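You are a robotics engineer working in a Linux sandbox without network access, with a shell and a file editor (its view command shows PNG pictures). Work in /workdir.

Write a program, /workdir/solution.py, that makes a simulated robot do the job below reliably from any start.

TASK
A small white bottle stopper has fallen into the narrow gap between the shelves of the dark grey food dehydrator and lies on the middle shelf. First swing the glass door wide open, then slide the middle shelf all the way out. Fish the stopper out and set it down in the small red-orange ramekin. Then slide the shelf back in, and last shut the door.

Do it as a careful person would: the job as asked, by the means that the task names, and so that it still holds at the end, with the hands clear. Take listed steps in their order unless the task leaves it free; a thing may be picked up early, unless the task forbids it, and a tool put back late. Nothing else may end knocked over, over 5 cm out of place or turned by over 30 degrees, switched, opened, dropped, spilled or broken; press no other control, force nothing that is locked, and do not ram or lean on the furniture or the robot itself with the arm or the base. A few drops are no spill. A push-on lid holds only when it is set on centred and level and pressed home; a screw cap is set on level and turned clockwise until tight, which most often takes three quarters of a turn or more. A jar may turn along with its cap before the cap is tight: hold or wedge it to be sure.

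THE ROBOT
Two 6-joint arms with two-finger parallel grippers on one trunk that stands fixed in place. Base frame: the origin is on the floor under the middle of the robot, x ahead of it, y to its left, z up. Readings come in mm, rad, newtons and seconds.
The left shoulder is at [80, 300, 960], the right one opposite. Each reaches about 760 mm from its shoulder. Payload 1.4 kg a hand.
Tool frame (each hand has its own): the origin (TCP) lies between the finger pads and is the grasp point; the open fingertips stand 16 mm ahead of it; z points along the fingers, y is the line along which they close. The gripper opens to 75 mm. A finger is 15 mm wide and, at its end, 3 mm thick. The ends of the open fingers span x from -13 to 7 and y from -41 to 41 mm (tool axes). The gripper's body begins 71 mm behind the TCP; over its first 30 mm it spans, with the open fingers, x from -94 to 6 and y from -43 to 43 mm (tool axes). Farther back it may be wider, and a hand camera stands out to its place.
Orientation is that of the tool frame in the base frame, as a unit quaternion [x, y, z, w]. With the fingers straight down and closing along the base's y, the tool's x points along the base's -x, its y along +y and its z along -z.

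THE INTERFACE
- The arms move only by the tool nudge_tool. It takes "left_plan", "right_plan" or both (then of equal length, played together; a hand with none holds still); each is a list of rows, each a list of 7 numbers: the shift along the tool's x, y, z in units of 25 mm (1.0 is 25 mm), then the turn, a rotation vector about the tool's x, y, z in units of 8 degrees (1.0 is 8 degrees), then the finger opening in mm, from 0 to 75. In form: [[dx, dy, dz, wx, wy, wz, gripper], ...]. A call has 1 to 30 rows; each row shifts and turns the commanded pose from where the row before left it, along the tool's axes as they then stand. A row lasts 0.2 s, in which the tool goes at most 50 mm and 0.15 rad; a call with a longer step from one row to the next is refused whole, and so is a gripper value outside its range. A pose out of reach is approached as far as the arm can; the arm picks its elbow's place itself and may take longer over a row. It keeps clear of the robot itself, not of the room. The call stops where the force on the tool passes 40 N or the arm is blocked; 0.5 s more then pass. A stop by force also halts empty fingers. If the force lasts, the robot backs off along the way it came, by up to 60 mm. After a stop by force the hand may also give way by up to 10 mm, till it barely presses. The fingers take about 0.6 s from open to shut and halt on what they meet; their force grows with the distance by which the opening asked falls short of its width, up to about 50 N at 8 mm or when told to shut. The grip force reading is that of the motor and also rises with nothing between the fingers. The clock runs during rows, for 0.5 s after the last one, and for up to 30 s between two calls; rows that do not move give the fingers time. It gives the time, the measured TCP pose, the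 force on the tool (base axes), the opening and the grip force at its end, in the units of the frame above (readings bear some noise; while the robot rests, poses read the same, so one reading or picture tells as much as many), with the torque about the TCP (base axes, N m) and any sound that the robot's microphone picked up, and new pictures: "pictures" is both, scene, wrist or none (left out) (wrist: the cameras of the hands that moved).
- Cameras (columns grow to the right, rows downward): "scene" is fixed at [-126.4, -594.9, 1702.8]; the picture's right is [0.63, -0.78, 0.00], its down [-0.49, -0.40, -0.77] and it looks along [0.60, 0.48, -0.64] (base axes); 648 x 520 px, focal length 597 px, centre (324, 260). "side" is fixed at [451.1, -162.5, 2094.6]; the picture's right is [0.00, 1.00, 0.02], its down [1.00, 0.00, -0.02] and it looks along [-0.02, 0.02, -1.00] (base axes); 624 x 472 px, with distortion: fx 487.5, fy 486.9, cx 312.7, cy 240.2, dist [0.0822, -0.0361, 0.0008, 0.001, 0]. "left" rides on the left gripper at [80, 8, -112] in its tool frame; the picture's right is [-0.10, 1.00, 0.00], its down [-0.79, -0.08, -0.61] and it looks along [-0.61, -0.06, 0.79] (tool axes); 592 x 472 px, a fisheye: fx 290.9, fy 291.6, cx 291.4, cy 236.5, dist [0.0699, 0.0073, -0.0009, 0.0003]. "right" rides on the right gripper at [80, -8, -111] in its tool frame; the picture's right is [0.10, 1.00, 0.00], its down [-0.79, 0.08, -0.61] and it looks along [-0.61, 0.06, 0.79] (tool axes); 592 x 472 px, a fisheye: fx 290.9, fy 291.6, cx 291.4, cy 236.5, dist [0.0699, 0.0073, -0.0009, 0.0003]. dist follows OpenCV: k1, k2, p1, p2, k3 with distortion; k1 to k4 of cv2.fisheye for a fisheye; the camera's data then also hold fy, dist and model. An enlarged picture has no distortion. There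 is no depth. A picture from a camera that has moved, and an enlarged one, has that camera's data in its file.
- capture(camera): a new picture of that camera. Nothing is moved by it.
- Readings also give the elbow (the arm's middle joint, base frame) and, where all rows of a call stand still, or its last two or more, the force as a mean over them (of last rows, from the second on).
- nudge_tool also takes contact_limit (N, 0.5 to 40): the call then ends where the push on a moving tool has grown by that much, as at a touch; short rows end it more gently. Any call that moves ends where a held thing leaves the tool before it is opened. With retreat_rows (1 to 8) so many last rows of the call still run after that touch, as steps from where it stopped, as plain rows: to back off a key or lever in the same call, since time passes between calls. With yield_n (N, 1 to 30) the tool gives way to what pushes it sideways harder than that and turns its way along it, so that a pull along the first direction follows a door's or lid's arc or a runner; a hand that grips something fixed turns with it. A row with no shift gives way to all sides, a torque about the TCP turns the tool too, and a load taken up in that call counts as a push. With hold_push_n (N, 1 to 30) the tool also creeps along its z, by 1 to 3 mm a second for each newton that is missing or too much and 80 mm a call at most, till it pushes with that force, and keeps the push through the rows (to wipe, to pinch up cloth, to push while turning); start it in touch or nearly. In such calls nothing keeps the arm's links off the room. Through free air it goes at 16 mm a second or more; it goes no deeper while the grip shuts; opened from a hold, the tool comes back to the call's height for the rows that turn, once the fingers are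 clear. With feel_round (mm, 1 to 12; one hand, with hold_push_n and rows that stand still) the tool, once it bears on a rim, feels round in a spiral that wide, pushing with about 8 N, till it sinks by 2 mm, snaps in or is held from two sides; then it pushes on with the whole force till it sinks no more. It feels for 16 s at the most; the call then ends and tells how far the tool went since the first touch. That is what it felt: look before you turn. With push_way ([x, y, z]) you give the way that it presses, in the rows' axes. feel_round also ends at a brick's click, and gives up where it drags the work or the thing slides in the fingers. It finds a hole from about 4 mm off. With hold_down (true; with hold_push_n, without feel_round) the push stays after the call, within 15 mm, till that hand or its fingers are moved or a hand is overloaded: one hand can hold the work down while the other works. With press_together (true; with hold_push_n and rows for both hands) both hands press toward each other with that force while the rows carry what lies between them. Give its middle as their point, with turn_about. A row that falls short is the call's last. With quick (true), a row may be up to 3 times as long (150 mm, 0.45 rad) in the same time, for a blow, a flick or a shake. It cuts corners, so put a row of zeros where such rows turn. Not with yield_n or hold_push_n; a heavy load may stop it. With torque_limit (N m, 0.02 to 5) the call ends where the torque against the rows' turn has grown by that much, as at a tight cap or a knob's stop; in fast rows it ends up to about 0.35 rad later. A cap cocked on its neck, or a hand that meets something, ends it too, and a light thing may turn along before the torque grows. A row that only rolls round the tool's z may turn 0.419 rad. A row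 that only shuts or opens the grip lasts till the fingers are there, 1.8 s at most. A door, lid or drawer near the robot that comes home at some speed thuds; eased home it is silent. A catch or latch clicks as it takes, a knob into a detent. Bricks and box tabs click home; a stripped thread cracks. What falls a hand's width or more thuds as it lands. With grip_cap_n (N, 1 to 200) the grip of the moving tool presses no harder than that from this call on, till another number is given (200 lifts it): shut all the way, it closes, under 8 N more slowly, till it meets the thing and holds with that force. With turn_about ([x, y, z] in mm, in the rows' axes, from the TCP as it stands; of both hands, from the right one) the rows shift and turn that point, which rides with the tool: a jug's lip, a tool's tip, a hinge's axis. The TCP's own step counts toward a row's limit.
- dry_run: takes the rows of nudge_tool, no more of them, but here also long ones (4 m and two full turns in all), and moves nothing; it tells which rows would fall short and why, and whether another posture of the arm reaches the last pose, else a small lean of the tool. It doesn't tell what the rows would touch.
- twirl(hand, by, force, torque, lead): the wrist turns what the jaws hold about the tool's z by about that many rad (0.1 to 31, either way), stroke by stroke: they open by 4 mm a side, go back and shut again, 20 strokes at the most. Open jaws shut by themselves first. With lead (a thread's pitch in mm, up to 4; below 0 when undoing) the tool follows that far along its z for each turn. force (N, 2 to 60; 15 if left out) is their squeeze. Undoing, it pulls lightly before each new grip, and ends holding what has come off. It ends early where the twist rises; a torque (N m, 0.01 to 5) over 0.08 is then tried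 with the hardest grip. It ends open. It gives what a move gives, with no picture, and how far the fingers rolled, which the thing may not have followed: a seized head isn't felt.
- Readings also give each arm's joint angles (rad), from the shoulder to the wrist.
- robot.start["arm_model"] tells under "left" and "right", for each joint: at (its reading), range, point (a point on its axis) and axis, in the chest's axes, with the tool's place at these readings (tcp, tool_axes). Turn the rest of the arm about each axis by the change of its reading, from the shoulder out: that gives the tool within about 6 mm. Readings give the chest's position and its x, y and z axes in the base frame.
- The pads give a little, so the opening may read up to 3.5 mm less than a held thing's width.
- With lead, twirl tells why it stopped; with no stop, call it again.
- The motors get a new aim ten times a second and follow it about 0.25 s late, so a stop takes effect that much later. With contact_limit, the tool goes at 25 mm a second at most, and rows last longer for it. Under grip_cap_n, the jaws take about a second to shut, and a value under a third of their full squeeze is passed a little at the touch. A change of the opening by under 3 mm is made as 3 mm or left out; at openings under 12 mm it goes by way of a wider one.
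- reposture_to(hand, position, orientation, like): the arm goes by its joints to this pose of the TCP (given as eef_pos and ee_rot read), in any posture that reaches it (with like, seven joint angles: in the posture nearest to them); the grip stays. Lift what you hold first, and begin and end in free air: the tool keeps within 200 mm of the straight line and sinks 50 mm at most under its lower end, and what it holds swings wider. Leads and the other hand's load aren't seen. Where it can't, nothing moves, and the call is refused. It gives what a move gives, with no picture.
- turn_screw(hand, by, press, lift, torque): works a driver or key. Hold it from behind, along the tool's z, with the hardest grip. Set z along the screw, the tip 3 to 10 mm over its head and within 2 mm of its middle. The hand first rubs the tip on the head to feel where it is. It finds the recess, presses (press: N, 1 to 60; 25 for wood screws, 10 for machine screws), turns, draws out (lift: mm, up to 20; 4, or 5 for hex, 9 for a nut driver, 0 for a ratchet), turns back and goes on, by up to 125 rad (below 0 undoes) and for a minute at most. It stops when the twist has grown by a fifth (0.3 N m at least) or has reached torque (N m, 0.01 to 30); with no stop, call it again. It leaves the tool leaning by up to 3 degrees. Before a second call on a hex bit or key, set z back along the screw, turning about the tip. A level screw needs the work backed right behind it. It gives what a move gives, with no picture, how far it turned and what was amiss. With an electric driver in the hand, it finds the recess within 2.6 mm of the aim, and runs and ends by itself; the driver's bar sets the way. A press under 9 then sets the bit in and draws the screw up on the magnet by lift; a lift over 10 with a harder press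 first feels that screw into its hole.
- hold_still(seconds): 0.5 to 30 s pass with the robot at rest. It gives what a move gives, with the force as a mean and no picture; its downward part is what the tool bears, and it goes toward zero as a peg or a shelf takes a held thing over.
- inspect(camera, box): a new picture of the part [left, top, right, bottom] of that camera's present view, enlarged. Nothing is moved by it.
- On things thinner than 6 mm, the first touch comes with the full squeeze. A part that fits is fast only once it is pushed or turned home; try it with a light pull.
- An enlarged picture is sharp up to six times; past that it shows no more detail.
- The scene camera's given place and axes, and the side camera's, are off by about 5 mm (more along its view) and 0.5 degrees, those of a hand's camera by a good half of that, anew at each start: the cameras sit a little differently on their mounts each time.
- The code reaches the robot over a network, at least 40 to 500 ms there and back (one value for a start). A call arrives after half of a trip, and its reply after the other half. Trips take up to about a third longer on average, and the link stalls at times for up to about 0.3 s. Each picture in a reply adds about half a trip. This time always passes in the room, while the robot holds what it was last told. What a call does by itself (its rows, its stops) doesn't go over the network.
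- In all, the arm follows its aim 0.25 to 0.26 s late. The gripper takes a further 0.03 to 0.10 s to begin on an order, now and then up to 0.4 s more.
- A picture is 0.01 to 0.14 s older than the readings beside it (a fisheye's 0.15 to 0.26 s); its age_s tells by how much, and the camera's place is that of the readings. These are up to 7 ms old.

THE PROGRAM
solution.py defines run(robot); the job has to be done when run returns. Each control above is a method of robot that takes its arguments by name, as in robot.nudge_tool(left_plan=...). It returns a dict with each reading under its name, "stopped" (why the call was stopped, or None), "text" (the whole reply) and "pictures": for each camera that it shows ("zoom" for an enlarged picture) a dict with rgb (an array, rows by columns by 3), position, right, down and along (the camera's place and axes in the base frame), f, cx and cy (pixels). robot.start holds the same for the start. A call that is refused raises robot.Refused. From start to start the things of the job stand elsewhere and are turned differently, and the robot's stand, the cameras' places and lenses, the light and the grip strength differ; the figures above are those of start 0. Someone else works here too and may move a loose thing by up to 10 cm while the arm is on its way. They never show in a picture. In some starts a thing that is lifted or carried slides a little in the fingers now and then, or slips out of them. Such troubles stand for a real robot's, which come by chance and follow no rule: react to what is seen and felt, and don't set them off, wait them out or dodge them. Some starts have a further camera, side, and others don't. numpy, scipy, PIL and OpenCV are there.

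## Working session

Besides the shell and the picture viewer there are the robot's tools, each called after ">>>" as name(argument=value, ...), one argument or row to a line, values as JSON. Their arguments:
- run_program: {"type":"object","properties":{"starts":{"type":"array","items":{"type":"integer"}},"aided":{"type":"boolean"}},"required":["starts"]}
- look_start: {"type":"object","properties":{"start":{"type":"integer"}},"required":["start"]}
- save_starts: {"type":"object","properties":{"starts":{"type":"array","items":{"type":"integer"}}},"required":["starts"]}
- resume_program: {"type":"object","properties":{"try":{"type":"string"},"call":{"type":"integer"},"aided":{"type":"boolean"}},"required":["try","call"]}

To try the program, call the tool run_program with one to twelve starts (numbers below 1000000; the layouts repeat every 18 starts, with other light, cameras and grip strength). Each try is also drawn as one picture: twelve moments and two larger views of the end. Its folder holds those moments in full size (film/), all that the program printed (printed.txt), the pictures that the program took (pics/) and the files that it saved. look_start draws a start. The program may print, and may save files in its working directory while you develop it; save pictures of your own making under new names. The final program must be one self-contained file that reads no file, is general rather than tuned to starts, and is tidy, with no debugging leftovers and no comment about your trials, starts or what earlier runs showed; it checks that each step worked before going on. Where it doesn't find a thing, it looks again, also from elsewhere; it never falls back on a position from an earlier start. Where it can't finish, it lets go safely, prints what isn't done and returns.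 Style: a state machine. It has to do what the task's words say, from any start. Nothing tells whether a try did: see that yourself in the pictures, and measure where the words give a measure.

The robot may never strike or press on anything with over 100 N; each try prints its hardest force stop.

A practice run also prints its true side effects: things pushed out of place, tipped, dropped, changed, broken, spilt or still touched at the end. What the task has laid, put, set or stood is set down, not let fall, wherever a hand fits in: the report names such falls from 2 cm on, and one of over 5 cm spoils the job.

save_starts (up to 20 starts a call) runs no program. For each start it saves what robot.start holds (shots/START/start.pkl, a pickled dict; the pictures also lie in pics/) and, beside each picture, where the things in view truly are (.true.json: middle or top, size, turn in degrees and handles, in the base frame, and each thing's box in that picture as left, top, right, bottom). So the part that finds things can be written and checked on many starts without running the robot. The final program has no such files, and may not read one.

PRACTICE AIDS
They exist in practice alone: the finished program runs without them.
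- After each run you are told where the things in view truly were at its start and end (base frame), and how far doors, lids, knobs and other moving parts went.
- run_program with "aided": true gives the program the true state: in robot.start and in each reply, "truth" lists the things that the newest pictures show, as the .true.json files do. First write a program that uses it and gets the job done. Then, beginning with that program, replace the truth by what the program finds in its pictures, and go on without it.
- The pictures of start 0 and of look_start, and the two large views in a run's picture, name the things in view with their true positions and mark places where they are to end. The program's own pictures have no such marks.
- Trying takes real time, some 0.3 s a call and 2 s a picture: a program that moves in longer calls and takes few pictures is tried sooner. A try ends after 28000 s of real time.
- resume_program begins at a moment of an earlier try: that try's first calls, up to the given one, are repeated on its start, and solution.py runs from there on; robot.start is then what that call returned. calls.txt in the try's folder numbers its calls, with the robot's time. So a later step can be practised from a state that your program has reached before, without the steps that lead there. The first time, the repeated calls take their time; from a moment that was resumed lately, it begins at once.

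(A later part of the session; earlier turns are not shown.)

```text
truly, at the end (base frame, mm): dehydrator door middle [586.0, -24.0, 1034.0], turned to -0.0 degrees (shut 0.0, open 110.0); middle drying tray middle [711.0, -20.0, 1024.0], slid to 0.0 (shut 0.0, open 180.0); bottle stopper middle [786.0, -382.0, 933.0], turned 44.0 degrees; ramekin middle [785.0, -376.0, 935.0], turned -55.0 degrees; apple ring middle [506.0, -254.0, 928.0], turned -90.0 degrees; apple ring middle [506.0, -326.0, 928.0], turned -90.0 degrees; blue fruit board middle [542.0, -290.0, 919.0], turned -90.0 degrees; apple ring middle [578.0, -254.0, 928.0], turned -90.0 degrees; apple ring middle [578.0, -326.0, 928.0], turned -90.0 degrees; dehydrator power key middle [589.0, 30.0, 1171.0], slid to -0.0 (shut 0.0, open 3.0); top drying tray middle [711.0, -20.0, 1084.0], slid to 0.0 (shut 0.0, open 180.0); bottom drying tray middle [711.0, -20.0, 964.0], slid to 0.0 (shut 0.0, open 180.0); smoothie glass middle [480.0, 630.0, 979.0], turned 90.0 degrees; bowl cabinet drawer middle [608.0, -221.0, 769.0], slid to 0.0 (shut 0.0, open 400.0); food dehydrator middle [742.0, -20.0, 1056.0], turned -90.0 degrees; popcorn bowl middle [642.0, 310.0, 960.0], turned -90.0 degrees
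truly, parts that move: dehydrator door turns from 0 (shut) to 110 (open) degrees: 0 at the start, 0 to 110 on the way, -0 at the end; middle drying tray slides from 0 (shut) to 180 (open) mm: 0 at the start, 0 to 180 on the way, 0 at the end; linen chest top drawer slides from 0 (shut) to 400 (open) mm: 0 at the start, 0 to 0 on the way, 0 at the end; bowl cabinet drawer slides from 0 (shut) to 400 (open) mm: 0 at the start, 0 to 0 on the way, 0 at the end; linen chest second drawer slides from 0 (shut) to 400 (open) mm: -0 at the start, -0 to -0 on the way, -0 at the end; dehydrator power key slides from 0 (shut) to 3 (open) mm: -0 at the start, -0 to -0 on the way, -0 at the end; bottom drying tray slides from 0 (shut) to 180 (open) mm: 0 at the start, 0 to 0 on the way, 0 at the end; top drying tray slides from 0 (shut) to 180 (open) mm: 0 at the start, 0 to 0 on the way, 0 at the end
The job is done.

start 500005: the program ran to its end; ended at 211 s after 127 calls; force stops 0; side effects: none; picture: runs/021_start500005/film.png
truly, at the start (base frame, mm): dehydrator door middle [586.0, -24.0, 1034.0], turned to 0.0 degrees (shut 0.0, open 110.0); middle drying tray middle [711.0, -20.0, 1024.0], slid to 0.0 (shut 0.0, open 180.0); bottle stopper middle [647.0, -20.0, 1038.0], turned 90.0 degrees; ramekin middle [785.0, -424.0, 935.0], turned 97.0 degrees; apple ring middle [506.0, -326.0, 928.0], turned -90.0 degrees; apple ring middle [506.0, -254.0, 928.0], turned -90.0 degrees; blue fruit board middle [542.0, -290.0, 919.0], turned -90.0 degrees; apple ring middle [578.0, -326.0, 928.0], turned -90.0 degrees; apple ring middle [578.0, -254.0, 928.0], turned -90.0 degrees; linen chest top drawer middle [607.0, 296.0, 768.0], slid to 0.0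 (shut 0.0, open 400.0); bowl cabinet drawer middle [608.0, -221.0, 769.0], slid to 0.0 (shut 0.0, open 400.0); popcorn bowl middle [642.0, 310.0, 960.0], turned -90.0 degrees; smoothie glass middle [480.0, 630.0, 979.0], turned 90.0 degrees; linen chest second drawer middle [607.0, 296.0, 603.0], slid to -0.0 (shut 0.0, open 400.0); strawberry middle [-19.0, -594.0, 934.0], turned 46.0 degrees
truly, at the end (base frame, mm): dehydrator door middle [586.0, -24.0, 1034.0], turned to -0.0 degrees (shut 0.0, open 110.0); middle drying tray middle [710.0, -20.0, 1024.0], slid to 0.2 (shut 0.0, open 180.0); bottle stopper middle [783.0, -424.0, 933.0], turned 62.0 degrees; ramekin middle [785.0, -424.0, 935.0], turned 97.0 degrees; apple ring middle [506.0, -254.0, 928.0], turned -90.0 degrees; apple ring middle [506.0, -326.0, 928.0], turned -90.0 degrees; blue fruit board middle [542.0, -290.0, 919.0], turned -90.0 degrees; apple ring middle [578.0, -254.0, 928.0], turned -90.0 degrees; apple ring middle [578.0, -326.0, 928.0], turned -90.0 degrees; dehydrator power key middle [589.0, 30.0, 1171.0], slid to -0.0 (shut 0.0, open 3.0); top drying tray middle [711.0, -20.0, 1084.0], slid to 0.0 (shut 0.0, open 180.0); bottom drying tray middle [711.0, -20.0, 964.0], slid to 0.0 (shut 0.0, open 180.0); bowl cabinet drawer middle [608.0, -221.0, 769.0], slid to 0.0 (shut 0.0, open 400.0); smoothie glass middle [480.0, 630.0, 979.0], turned 90.0 degrees; food dehydrator middle [742.0, -20.0, 1056.0], turned -90.0 degrees; popcorn bowl middle [642.0, 310.0, 960.0], turned -90.0 degrees
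truly, parts that move: dehydrator door turns from 0 (shut) to 110 (open) degrees: 0 at the start, 0 to 110 on the way, -0 at the end; middle drying tray slides from 0 (shut) to 180 (open) mm: 0 at the start, 0 to 180 on the way, 0.2 at the end; linen chest top drawer slides from 0 (shut) to 400 (open) mm: 0 at the start, 0 to 0 on the way, 0 at the end; bowl cabinet drawer slides from 0 (shut) to 400 (open) mm: 0 at the start, 0 to 0 on the way, 0 at the end; linen chest second drawer slides from 0 (shut) to 400 (open) mm: -0 at the start, -0 to -0 on the way, -0 at the end; dehydrator power key slides from 0 (shut) to 3 (open) mm: -0 at the start, -0 to -0 on the way, -0 at the end; stand mixer beater turns from 0 (shut) to 180 (open) degrees: 0 at the start, 0 to 0 on the way, 0 at the end; top drying tray slides from 0 (shut) to 180 (open) mm: 0 at the start, 0 to 0 on the way, 0 at the end
The job is done.

start 600006: the program ran to its end; ended at 238 s after 131 calls; force stops 0; side effects: none; picture: runs/021_start600006/film.png
truly, at the start (base frame, mm): dehydrator door middle [586.0, -24.0, 1034.0], turned to 0.0 degrees (shut 0.0, open 110.0); middle drying tray middle [711.0, -20.0, 1024.0], slid to 0.0 (shut 0.0, open 180.0); bottle stopper middle [647.0, -20.0, 1038.0], turned 90.0 degrees; ramekin middle [788.0, -390.0, 935.0], turned 147.0 degrees; apple ring middle [506.0, -326.0, 928.0], turned -90.0 degrees; apple ring middle [506.0, -254.0, 928.0], turned -90.0 degrees; blue fruit board middle [542.0, -290.0, 919.0], turned -90.0 degrees; apple ring middle [578.0, -326.0, 928.0], turned -90.0 degrees; apple ring middle [578.0, -254.0, 928.0], turned -90.0 degrees; linen chest top drawer middle [607.0, 296.0, 768.0], slid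 to 0.0 (shut 0.0, open 400.0); bowl cabinet drawer middle [608.0, -221.0, 769.0], slid to 0.0 (shut 0.0, open 400.0); popcorn bowl middle [642.0, 310.0, 960.0], turned -90.0 degrees; smoothie glass middle [480.0, 630.0, 979.0], turned 90.0 degrees; linen chest second drawer middle [607.0, 296.0, 603.0], slid to -0.0 (shut 0.0, open 400.0); strawberry middle [-19.0, -594.0, 934.0], turned 46.0 degrees
truly, at the end (base frame, mm): dehydrator door middle [586.0, -24.0, 1034.0], turned to -0.0 degrees (shut 0.0, open 110.0); middle drying tray middle [711.0, -20.0, 1024.0], slid to 0.0 (shut 0.0, open 180.0); bottle stopper middle [790.0, -387.0, 933.0], turned 76.0 degrees; ramekin middle [788.0, -390.0, 935.0], turned 146.0 degrees; apple ring middle [506.0, -254.0, 928.0], turned -90.0 degrees; apple ring middle [506.0, -326.0, 928.0], turned -90.0 degrees; blue fruit board middle [542.0, -290.0, 919.0], turned -90.0 degrees; apple ring middle [578.0, -254.0, 928.0], turned -90.0 degrees; apple ring middle [578.0, -326.0, 928.0], turned -90.0 degrees; dehydrator power key middle [589.0, 30.0, 1171.0], slid to -0.0 (shut 0.0, open 3.0); top drying tray middle [711.0, -20.0, 1084.0], slid to 0.0 (shut 0.0, open 180.0); bottom drying tray middle [711.0, -20.0, 964.0], slid to 0.0 (shut 0.0, open 180.0); smoothie glass middle [480.0, 630.0, 979.0], turned 90.0 degrees; bowl cabinet drawer middle [608.0, -221.0, 769.0], slid to 0.0 (shut 0.0, open 400.0); food dehydrator middle [742.0, -20.0, 1056.0], turned -90.0 degrees; popcorn bowl middle [642.0, 310.0, 960.0], turned -90.0 degrees
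truly, parts that move: dehydrator door turns from 0 (shut) to 110 (open) degrees: 0 at the start, 0 to 110 on the way, -0 at the end; middle drying tray slides from 0 (shut) to 180 (open) mm: 0 at the start, 0 to 180 on the way, 0 at the end; linen chest top drawer slides from 0 (shut) to 400 (open) mm: 0 at the start, 0 to 0 on the way, 0 at the end; bowl cabinet drawer slides from 0 (shut) to 400 (open) mm: 0 at the start, 0 to 0 on the way, 0 at the end; linen chest second drawer slides from 0 (shut) to 400 (open) mm: -0 at the start, -0 to -0 on the way, -0 at the end; dehydrator power key slides from 0 (shut) to 3 (open) mm: -0 at the start, -0 to -0 on the way, -0 at the end; stand mixer beater turns from 0 (shut) to 180 (open) degrees: 0 at the start, 0 to 0 on the way, 0 at the end; top drying tray slides from 0 (shut) to 180 (open) mm: 0 at the start, 0 to 0 on the way, 0 at the end
The job is done.

start 700007: the program ran to its end; ended at 225 s after 129 calls; force stops 0; side effects: none; picture: runs/021_start700007/film.png
truly, at the start (base frame, mm): dehydrator door middle [636.0, -24.0, 1034.0], turned to 0.0 degrees (shut 0.0, open 110.0); middle drying tray middle [761.0, -20.0, 1024.0], slid to 0.0 (shut 0.0, open 180.0); bottle stopper middle [697.0, -20.0, 1038.0], turned 90.0 degrees; ramekin middle [823.0, -312.0, 935.0], turned 63.0 degrees; apple ring middle [556.0, -326.0, 928.0], turned -90.0 degrees; apple ring middle [556.0, -254.0, 928.0], turned -90.0 degrees; blue fruit board middle [592.0, -290.0, 919.0], turned -90.0 degrees; apple ring middle [628.0, -326.0, 928.0], turned -90.0 degrees; apple ring middle [628.0, -254.0, 928.0], turned -90.0 degrees; linen chest top drawer middle [657.0, 296.0, 768.0], slid to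 0.0 (shut 0.0, open 400.0); bowl cabinet drawer middle [658.0, -221.0, 769.0], slid to 0.0 (shut 0.0, open 400.0); popcorn bowl middle [692.0, 310.0, 960.0], turned -90.0 degrees; smoothie glass middle [530.0, 630.0, 979.0], turned 90.0 degrees; linen chest second drawer middle [657.0, 296.0, 603.0], slid to -0.0 (shut 0.0, open 400.0); kernel measuring cup middle [792.0, 170.0, 942.0], turned -90.0 degrees; frother start key middle [730.0, 590.0, 938.0], slid to -0.0 (shut 0.0, open 3.0)
truly, at the end (base frame, mm): dehydrator door middle [636.0, -24.0, 1034.0], turned to -0.0 degrees (shut 0.0, open 110.0); middle drying tray middle [761.0, -20.0, 1024.0], slid to 0.0 (shut 0.0, open 180.0); bottle stopper middle [816.0, -310.0, 933.0], turned 72.0 degrees; ramekin middle [823.0, -312.0, 935.0], turned 63.0 degrees; apple ring middle [556.0, -254.0, 928.0], turned -90.0 degrees; apple ring middle [556.0, -326.0, 928.0], turned -90.0 degrees; blue fruit board middle [592.0, -290.0, 919.0], turned -90.0 degrees; apple ring middle [628.0, -254.0, 928.0], turned -90.0 degrees; apple ring middle [628.0, -326.0, 928.0], turned -90.0 degrees; dehydrator power key middle [639.0, 30.0, 1171.0], slid to -0.0 (shut 0.0, open 3.0); top drying tray middle [761.0, -20.0, 1084.0], slid to 0.0 (shut 0.0, open 180.0); bottom drying tray middle [761.0, -20.0, 964.0], slid to 0.0 (shut 0.0, open 180.0); bowl cabinet drawer middle [658.0, -221.0, 769.0], slid to 0.0 (shut 0.0, open 400.0); food dehydrator middle [792.0, -20.0, 1056.0], turned -90.0 degrees; smoothie glass middle [530.0, 630.0, 979.0], turned 90.0 degrees
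truly, parts that move: dehydrator door turns from 0 (shut) to 110 (open) degrees: 0 at the start, 0 to 110 on the way, -0 at the end; middle drying tray slides from 0 (shut) to 180 (open) mm: 0 at the start, 0 to 180 on the way, 0 at the end; linen chest top drawer slides from 0 (shut) to 400 (open) mm: 0 at the start, 0 to 0 on the way, 0 at the end; bowl cabinet drawer slides from 0 (shut) to 400 (open) mm: 0 at the start, 0 to 0 on the way, 0 at the end; linen chest second drawer slides from 0 (shut) to 400 (open) mm: -0 at the start, -0 to -0 on the way, -0 at the end; frother start key slides from 0 (shut) to 3 (open) mm: -0 at the start, -0 to -0 on the way, -0 at the end; dehydrator power key slides from 0 (shut) to 3 (open) mm: -0 at the start, -0 to -0 on the way, -0 at the end; top drying tray slides from 0 (shut) to 180 (open) mm: 0 at the start, 0 to 0 on the way, 0 at the end
The job is done.

start 800008: the program ran to its end; ended at 218 s after 127 calls; force stops 0; side effects: none; picture: runs/021_start800008/film.png
truly, at the start (base frame, mm): dehydrator door middle [686.0, -24.0, 1034.0], turned to 0.0 degrees (shut 0.0, open 110.0); middle drying tray middle [811.0, -20.0, 1024.0], slid to 0.0 (shut 0.0, open 180.0); bottle stopper middle [747.0, -20.0, 1038.0], turned 90.0 degrees; ramekin middle [816.0, -400.0, 935.0], turned 179.0 degrees; apple ring middle [606.0, -326.0, 928.0], turned -90.0 degrees; apple ring middle [606.0, -254.0, 928.0], turned -90.0 degrees; blue fruit board middle [642.0, -290.0, 919.0], turned -90.0 degrees; apple ring middle [678.0, -326.0, 928.0], turned -90.0 degrees; apple ring middle [678.0, -254.0, 928.0], turned -90.0 degrees; linen chest top drawer middle [707.0, 296.0, 768.0], slid to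 0.0 (shut 0.0, open 400.0); bowl cabinet drawer middle [708.0, -221.0, 769.0], slid to 0.0 (shut 0.0, open 400.0); popcorn bowl middle [742.0, 310.0, 960.0], turned -90.0 degrees; smoothie glass middle [580.0, 630.0, 979.0], turned 90.0 degrees; linen chest second drawer middle [707.0, 296.0, 603.0], slid to -0.0 (shut 0.0, open 400.0); strawberry middle [81.0, -594.0, 934.0], turned 46.0 degrees; berry bowl middle [70.0, -600.0, 932.0], turned -180.0 degrees
truly, at the end (base frame, mm): dehydrator door middle [686.0, -24.0, 1034.0], turned to -0.0 degrees (shut 0.0, open 110.0); middle drying tray middle [811.0, -20.0, 1024.0], slid to 0.2 (shut 0.0, open 180.0); bottle stopper middle [823.0, -400.0, 933.0], turned 114.0 degrees; ramekin middle [816.0, -400.0, 935.0], turned 179.0 degrees; apple ring middle [606.0, -254.0, 928.0], turned -90.0 degrees; apple ring middle [606.0, -326.0, 928.0], turned -90.0 degrees; blue fruit board middle [642.0, -290.0, 919.0], turned -90.0 degrees; apple ring middle [678.0, -254.0, 928.0], turned -90.0 degrees; apple ring middle [678.0, -326.0, 928.0], turned -90.0 degrees; dehydrator power key middle [689.0, 30.0, 1171.0], slid to -0.0 (shut 0.0, open 3.0); top drying tray middle [811.0, -20.0, 1084.0], slid to 0.0 (shut 0.0, open 180.0); bottom drying tray middle [811.0, -20.0, 964.0], slid to 0.0 (shut 0.0, open 180.0); bowl cabinet drawer middle [708.0, -221.0, 769.0], slid to 0.0 (shut 0.0, open 400.0); food dehydrator middle [842.0, -20.0, 1056.0], turned -90.0 degrees; smoothie glass middle [580.0, 630.0, 979.0], turned 90.0 degrees
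truly, parts that move: dehydrator door turns from 0 (shut) to 110 (open) degrees: 0 at the start, 0 to 110 on the way, -0 at the end; middle drying tray slides from 0 (shut) to 180 (open) mm: 0 at the start, 0 to 180 on the way, 0.2 at the end; linen chest top drawer slides from 0 (shut) to 400 (open) mm: 0 at the start, 0 to 0 on the way, 0 at the end; bowl cabinet drawer slides from 0 (shut) to 400 (open) mm: 0 at the start, 0 to 0 on the way, 0 at the end; linen chest second drawer slides from 0 (shut) to 400 (open) mm: -0 at the start, -0 to -0 on the way, -0 at the end; dehydrator power key slides from 0 (shut) to 3 (open) mm: -0 at the start, -0 to -0 on the way, -0 at the end; stand mixer beater turns from 0 (shut) to 180 (open) degrees: 0 at the start, 0 to 0 on the way, 0 at the end; top drying tray slides from 0 (shut) to 180 (open) mm: 0 at the start, 0 to 0 on the way, 0 at the end
The job is done.

start 900009: the program ran to its end; ended at 199 s after 131 calls; force stops 0; side effects: none; picture: runs/021_start900009/film.png
truly, at the start (base frame, mm): dehydrator door middle [586.0, -24.0, 1034.0], turned to 0.0 degrees (shut 0.0, open 110.0); middle drying tray middle [711.0, -20.0, 1024.0], slid to 0.0 (shut 0.0, open 180.0); bottle stopper middle [647.0, -20.0, 1038.0], turned 90.0 degrees; ramekin middle [793.0, -282.0, 935.0], turned 16.0 degrees; apple ring middle [506.0, -326.0, 928.0], turned -90.0 degrees; apple ring middle [506.0, -254.0, 928.0], turned -90.0 degrees; blue fruit board middle [542.0, -290.0, 919.0], turned -90.0 degrees; apple ring middle [578.0, -326.0, 928.0], turned -90.0 degrees; apple ring middle [578.0, -254.0, 928.0], turned -90.0 degrees; linen chest top drawer middle [607.0, 296.0, 768.0], slid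 to 0.0 (shut 0.0, open 400.0); bowl cabinet drawer middle [608.0, -221.0, 769.0], slid to 0.0 (shut 0.0, open 400.0); popcorn bowl middle [642.0, 310.0, 960.0], turned -90.0 degrees; smoothie glass middle [480.0, 630.0, 979.0], turned 90.0 degrees; linen chest second drawer middle [607.0, 296.0, 603.0], slid to -0.0 (shut 0.0, open 400.0); strawberry middle [-19.0, -594.0, 934.0], turned 46.0 degrees
truly, at the end (base frame, mm): dehydrator door middle [586.0, -24.0, 1034.0], turned to -0.0 degrees (shut 0.0, open 110.0); middle drying tray middle [711.0, -20.0, 1024.0], slid to 0.1 (shut 0.0, open 180.0); bottle stopper middle [804.0, -290.0, 933.0], turned 56.0 degrees; ramekin middle [793.0, -282.0, 935.0], turned 16.0 degrees; apple ring middle [506.0, -254.0, 928.0], turned -90.0 degrees; apple ring middle [506.0, -326.0, 928.0], turned -90.0 degrees; blue fruit board middle [542.0, -290.0, 919.0], turned -90.0 degrees; apple ring middle [578.0, -254.0, 928.0], turned -90.0 degrees; apple ring middle [578.0, -326.0, 928.0], turned -90.0 degrees; dehydrator power key middle [589.0, 30.0, 1171.0], slid to -0.0 (shut 0.0, open 3.0); top drying tray middle [711.0, -20.0, 1084.0], slid to 0.0 (shut 0.0, open 180.0); bottom drying tray middle [711.0, -20.0, 964.0], slid to 0.0 (shut 0.0, open 180.0); bowl cabinet drawer middle [608.0, -221.0, 769.0], slid to 0.0 (shut 0.0, open 400.0); smoothie glass middle [480.0, 630.0, 979.0], turned 90.0 degrees; food dehydrator middle [742.0, -20.0, 1056.0], turned -90.0 degrees; popcorn bowl middle [642.0, 310.0, 960.0], turned -90.0 degrees
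truly, parts that move: dehydrator door turns from 0 (shut) to 110 (open) degrees: 0 at the start, 0 to 110 on the way, -0 at the end; middle drying tray slides from 0 (shut) to 180 (open) mm: 0 at the start, 0 to 180 on the way, 0.1 at the end; linen chest top drawer slides from 0 (shut) to 400 (open) mm: 0 at the start, 0 to 0 on the way, 0 at the end; bowl cabinet drawer slides from 0 (shut) to 400 (open) mm: 0 at the start, 0 to 0 on the way, 0 at the end; linen chest second drawer slides from 0 (shut) to 400 (open) mm: -0 at the start, -0 to -0 on the way, -0 at the end; dehydrator power key slides from 0 (shut) to 3 (open) mm: -0 at the start, -0 to -0 on the way, -0 at the end; stand mixer beater turns from 0 (shut) to 180 (open) degrees: 0 at the start, 0 to 0 on the way, 0 at the end; top drying tray slides from 0 (shut) to 180 (open) mm: 0 at the start, 0 to 0 on the way, 0 at the end
The job is done.

start 123456: the program ran to its end; ended at 185 s after 127 calls; force stops 0; side effects: none; picture: runs/021_start123456/film.png
truly, at the start (base frame, mm): dehydrator door middle [586.0, -24.0, 1034.0], turned to 0.0 degrees (shut 0.0, open 110.0); middle drying tray middle [711.0, -20.0, 1024.0], slid to 0.0 (shut 0.0, open 180.0); bottle stopper middle [647.0, -20.0, 1038.0], turned 90.0 degrees; ramekin middle [788.0, -390.0, 935.0], turned 147.0 degrees; apple ring middle [506.0, -326.0, 928.0], turned -90.0 degrees; apple ring middle [506.0, -254.0, 928.0], turned -90.0 degrees; blue fruit board middle [542.0, -290.0, 919.0], turned -90.0 degrees; apple ring middle [578.0, -326.0, 928.0], turned -90.0 degrees; apple ring middle [578.0, -254.0, 928.0], turned -90.0 degrees; linen chest top drawer middle [607.0, 296.0, 768.0], slid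 to 0.0 (shut 0.0, open 400.0); bowl cabinet drawer middle [608.0, -221.0, 769.0], slid to 0.0 (shut 0.0, open 400.0); popcorn bowl middle [642.0, 310.0, 960.0], turned -90.0 degrees; smoothie glass middle [480.0, 630.0, 979.0], turned 90.0 degrees; linen chest second drawer middle [607.0, 296.0, 603.0], slid to -0.0 (shut 0.0, open 400.0)
truly, at the end (base frame, mm): dehydrator door middle [586.0, -24.0, 1034.0], turned to -0.0 degrees (shut 0.0, open 110.0); middle drying tray middle [711.0, -20.0, 1024.0], slid to 0.0 (shut 0.0, open 180.0); bottle stopper middle [790.0, -393.0, 933.0], turned 93.0 degrees; ramekin middle [788.0, -390.0, 935.0], turned 147.0 degrees; apple ring middle [506.0, -254.0, 928.0], turned -90.0 degrees; apple ring middle [506.0, -326.0, 928.0], turned -90.0 degrees; blue fruit board middle [542.0, -290.0, 919.0], turned -90.0 degrees; apple ring middle [578.0, -254.0, 928.0], turned -90.0 degrees; apple ring middle [578.0, -326.0, 928.0], turned -90.0 degrees; dehydrator power key middle [589.0, 30.0, 1171.0], slid to -0.0 (shut 0.0, open 3.0); top drying tray middle [711.0, -20.0, 1084.0], slid to 0.0 (shut 0.0, open 180.0); bottom drying tray middle [711.0, -20.0, 964.0], slid to 0.0 (shut 0.0, open 180.0); bowl cabinet drawer middle [608.0, -221.0, 769.0], slid to 0.0 (shut 0.0, open 400.0); smoothie glass middle [480.0, 630.0, 979.0], turned 90.0 degrees; food dehydrator middle [742.0, -20.0, 1056.0], turned -90.0 degrees
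truly, parts that move: dehydrator door turns from 0 (shut) to 110 (open) degrees: 0 at the start, 0 to 110 on the way, -0 at the end; middle drying tray slides from 0 (shut) to 180 (open) mm: 0 at the start, 0 to 180 on the way, 0 at the end; linen chest top drawer slides from 0 (shut) to 400 (open) mm: 0 at the start, 0 to 0 on the way, 0 at the end; bowl cabinet drawer slides from 0 (shut) to 400 (open) mm: 0 at the start, 0 to 0 on the way, 0 at the end; linen chest second drawer slides from 0 (shut) to 400 (open) mm: -0 at the start, -0 to -0 on the way, -0 at the end; dehydrator power key slides from 0 (shut) to 3 (open) mm: -0 at the start, -0 to -0 on the way, -0 at the end; top drying tray slides from 0 (shut) to 180 (open) mm: 0 at the start, 0 to 0 on the way, 0 at the end; bottom drying tray slides from 0 (shut) to 180 (open) mm: 0 at the start, 0 to 0 on the way, 0 at the end
The job is done.

start 234567: the program ran to its end; ended at 229 s after 127 calls; force stops 0; side effects: none; picture: runs/021_start234567/film.png
truly, at the start (base frame, mm): dehydrator door middle [586.0, -24.0, 1034.0], turned to 0.0 degrees (shut 0.0, open 110.0); middle drying tray middle [711.0, -20.0, 1024.0], slid to 0.0 (shut 0.0, open 180.0); bottle stopper middle [647.0, -20.0, 1038.0], turned 90.0 degrees; ramekin middle [793.0, -282.0, 935.0], turned 16.0 degrees; apple ring middle [506.0, -326.0, 928.0], turned -90.0 degrees; apple ring middle [506.0, -254.0, 928.0], turned -90.0 degrees; blue fruit board middle [542.0, -290.0, 919.0], turned -90.0 degrees; apple ring middle [578.0, -326.0, 928.0], turned -90.0 degrees; apple ring middle [578.0, -254.0, 928.0], turned -90.0 degrees; linen chest top drawer middle [607.0, 296.0, 768.0], slid to 0.0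 (shut 0.0, open 400.0); bowl cabinet drawer middle [608.0, -221.0, 769.0], slid to 0.0 (shut 0.0, open 400.0); popcorn bowl middle [642.0, 310.0, 960.0], turned -90.0 degrees; smoothie glass middle [480.0, 630.0, 979.0], turned 90.0 degrees; linen chest second drawer middle [607.0, 296.0, 603.0], slid to -0.0 (shut 0.0, open 400.0); berry bowl middle [-30.0, -600.0, 932.0], turned -180.0 degrees
truly, at the end (base frame, mm): dehydrator door middle [586.0, -24.0, 1034.0], turned to -0.0 degrees (shut 0.0, open 110.0); middle drying tray middle [711.0, -20.0, 1024.0], slid to 0.0 (shut 0.0, open 180.0); bottle stopper middle [787.0, -278.0, 933.0], turned 52.0 degrees; ramekin middle [793.0, -282.0, 935.0], turned 16.0 degrees; apple ring middle [506.0, -254.0, 928.0], turned -90.0 degrees; apple ring middle [506.0, -326.0, 928.0], turned -90.0 degrees; blue fruit board middle [542.0, -290.0, 919.0], turned -90.0 degrees; apple ring middle [578.0, -254.0, 928.0], turned -90.0 degrees; apple ring middle [578.0, -326.0, 928.0], turned -90.0 degrees; dehydrator power key middle [589.0, 30.0, 1171.0], slid to -0.0 (shut 0.0, open 3.0); top drying tray middle [711.0, -20.0, 1084.0], slid to 0.0 (shut 0.0, open 180.0); bottom drying tray middle [711.0, -20.0, 964.0], slid to 0.0 (shut 0.0, open 180.0); smoothie glass middle [480.0, 630.0, 979.0], turned 90.0 degrees; bowl cabinet drawer middle [608.0, -221.0, 769.0], slid to 0.0 (shut 0.0, open 400.0); food dehydrator middle [742.0, -20.0, 1056.0], turned -90.0 degrees; popcorn bowl middle [642.0, 310.0, 960.0], turned -90.0 degrees
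truly, parts that move: dehydrator door turns from 0 (shut) to 110 (open) degrees: 0 at the start, 0 to 110 on the way, -0 at the end; middle drying tray slides from 0 (shut) to 180 (open) mm: 0 at the start, 0 to 180 on the way, 0 at the end; linen chest top drawer slides from 0 (shut) to 400 (open) mm: 0 at the start, 0 to 0 on the way, 0 at the end; bowl cabinet drawer slides from 0 (shut) to 400 (open) mm: 0 at the start, 0 to 0 on the way, 0 at the end; linen chest second drawer slides from 0 (shut) to 400 (open) mm: -0 at the start, -0 to -0 on the way, -0 at the end; dehydrator power key slides from 0 (shut) to 3 (open) mm: -0 at the start, -0 to -0 on the way, -0 at the end; top drying tray slides from 0 (shut) to 180 (open) mm: 0 at the start, 0 to 0 on the way, 0 at the end; bottom drying tray slides from 0 (shut) to 180 (open) mm: 0 at the start, 0 to 0 on the way, 0 at the end
The job is done.

start 345678: the program ran to its end; ended at 190 s after 124 calls; force stops 0; side effects: none; picture: runs/021_start345678/film.png
truly, at the start (base frame, mm): dehydrator door middle [586.0, -24.0, 1034.0], turned to 0.0 degrees (shut 0.0, open 110.0); middle drying tray middle [711.0, -20.0, 1024.0], slid to 0.0 (shut 0.0, open 180.0); bottle stopper middle [647.0, -20.0, 1038.0], turned 90.0 degrees; ramekin middle [762.0, -275.0, 935.0], turned -159.0 degrees; apple ring middle [506.0, -326.0, 928.0], turned -90.0 degrees; apple ring middle [506.0, -254.0, 928.0], turned -90.0 degrees; blue fruit board middle [542.0, -290.0, 919.0], turned -90.0 degrees; apple ring middle [578.0, -326.0, 928.0], turned -90.0 degrees; apple ring middle [578.0, -254.0, 928.0], turned -90.0 degrees; linen chest top drawer middle [607.0, 296.0, 768.0], slid to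 0.0 (shut 0.0, open 400.0); bowl cabinet drawer middle [608.0, -221.0, 769.0], slid to 0.0 (shut 0.0, open 400.0); popcorn bowl middle [642.0, 310.0, 960.0], turned -90.0 degrees; smoothie glass middle [480.0, 630.0, 979.0], turned 90.0 degrees; linen chest second drawer middle [607.0, 296.0, 603.0], slid to -0.0 (shut 0.0, open 400.0); strawberry middle [-19.0, -594.0, 934.0], turned 46.0 degrees
truly, at the end (base frame, mm): dehydrator door middle [586.0, -24.0, 1034.0], turned to -0.0 degrees (shut 0.0, open 110.0); middle drying tray middle [711.0, -20.0, 1024.0], slid to 0.0 (shut 0.0, open 180.0); bottle stopper middle [761.0, -266.0, 933.0], turned 54.0 degrees; ramekin middle [762.0, -275.0, 935.0], turned -159.0 degrees; apple ring middle [506.0, -254.0, 928.0], turned -90.0 degrees; apple ring middle [506.0, -326.0, 928.0], turned -90.0 degrees; blue fruit board middle [542.0, -290.0, 919.0], turned -90.0 degrees; apple ring middle [578.0, -254.0, 928.0], turned -90.0 degrees; apple ring middle [578.0, -326.0, 928.0], turned -90.0 degrees; dehydrator power key middle [589.0, 30.0, 1171.0], slid to -0.0 (shut 0.0, open 3.0); top drying tray middle [711.0, -20.0, 1084.0], slid to 0.0 (shut 0.0, open 180.0); smoothie glass middle [480.0, 630.0, 979.0], turned 90.0 degrees; bottom drying tray middle [711.0, -20.0, 964.0], slid to 0.0 (shut 0.0, open 180.0); bowl cabinet drawer middle [608.0, -221.0, 769.0], slid to 0.0 (shut 0.0, open 400.0); food dehydrator middle [742.0, -20.0, 1056.0], turned -90.0 degrees; popcorn bowl middle [642.0, 310.0, 960.0], turned -90.0 degrees
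truly, parts that move: dehydrator door turns from 0 (shut) to 110 (open) degrees: 0 at the start, 0 to 110 on the way, -0 at the end; middle drying tray slides from 0 (shut) to 180 (open) mm: 0 at the start, 0 to 180 on the way, 0 at the end; linen chest top drawer slides from 0 (shut) to 400 (open) mm: 0 at the start, 0 to 0 on the way, 0 at the end; bowl cabinet drawer slides from 0 (shut) to 400 (open) mm: 0 at the start, 0 to 0 on the way, 0 at the end; linen chest second drawer slides from 0 (shut) to 400 (open) mm: -0 at the start, -0 to -0 on the way, -0 at the end; dehydrator power key slides from 0 (shut) to 3 (open) mm: -0 at the start, -0 to -0 on the way, -0 at the end; stand mixer beater turns from 0 (shut) to 180 (open) degrees: 0 at the start, 0 to 0 on the way, 0 at the end; top drying tray slides from 0 (shut) to 180 (open) mm: 0 at the start, 0 to 0 on the way, 0 at the end
The job is done.
```

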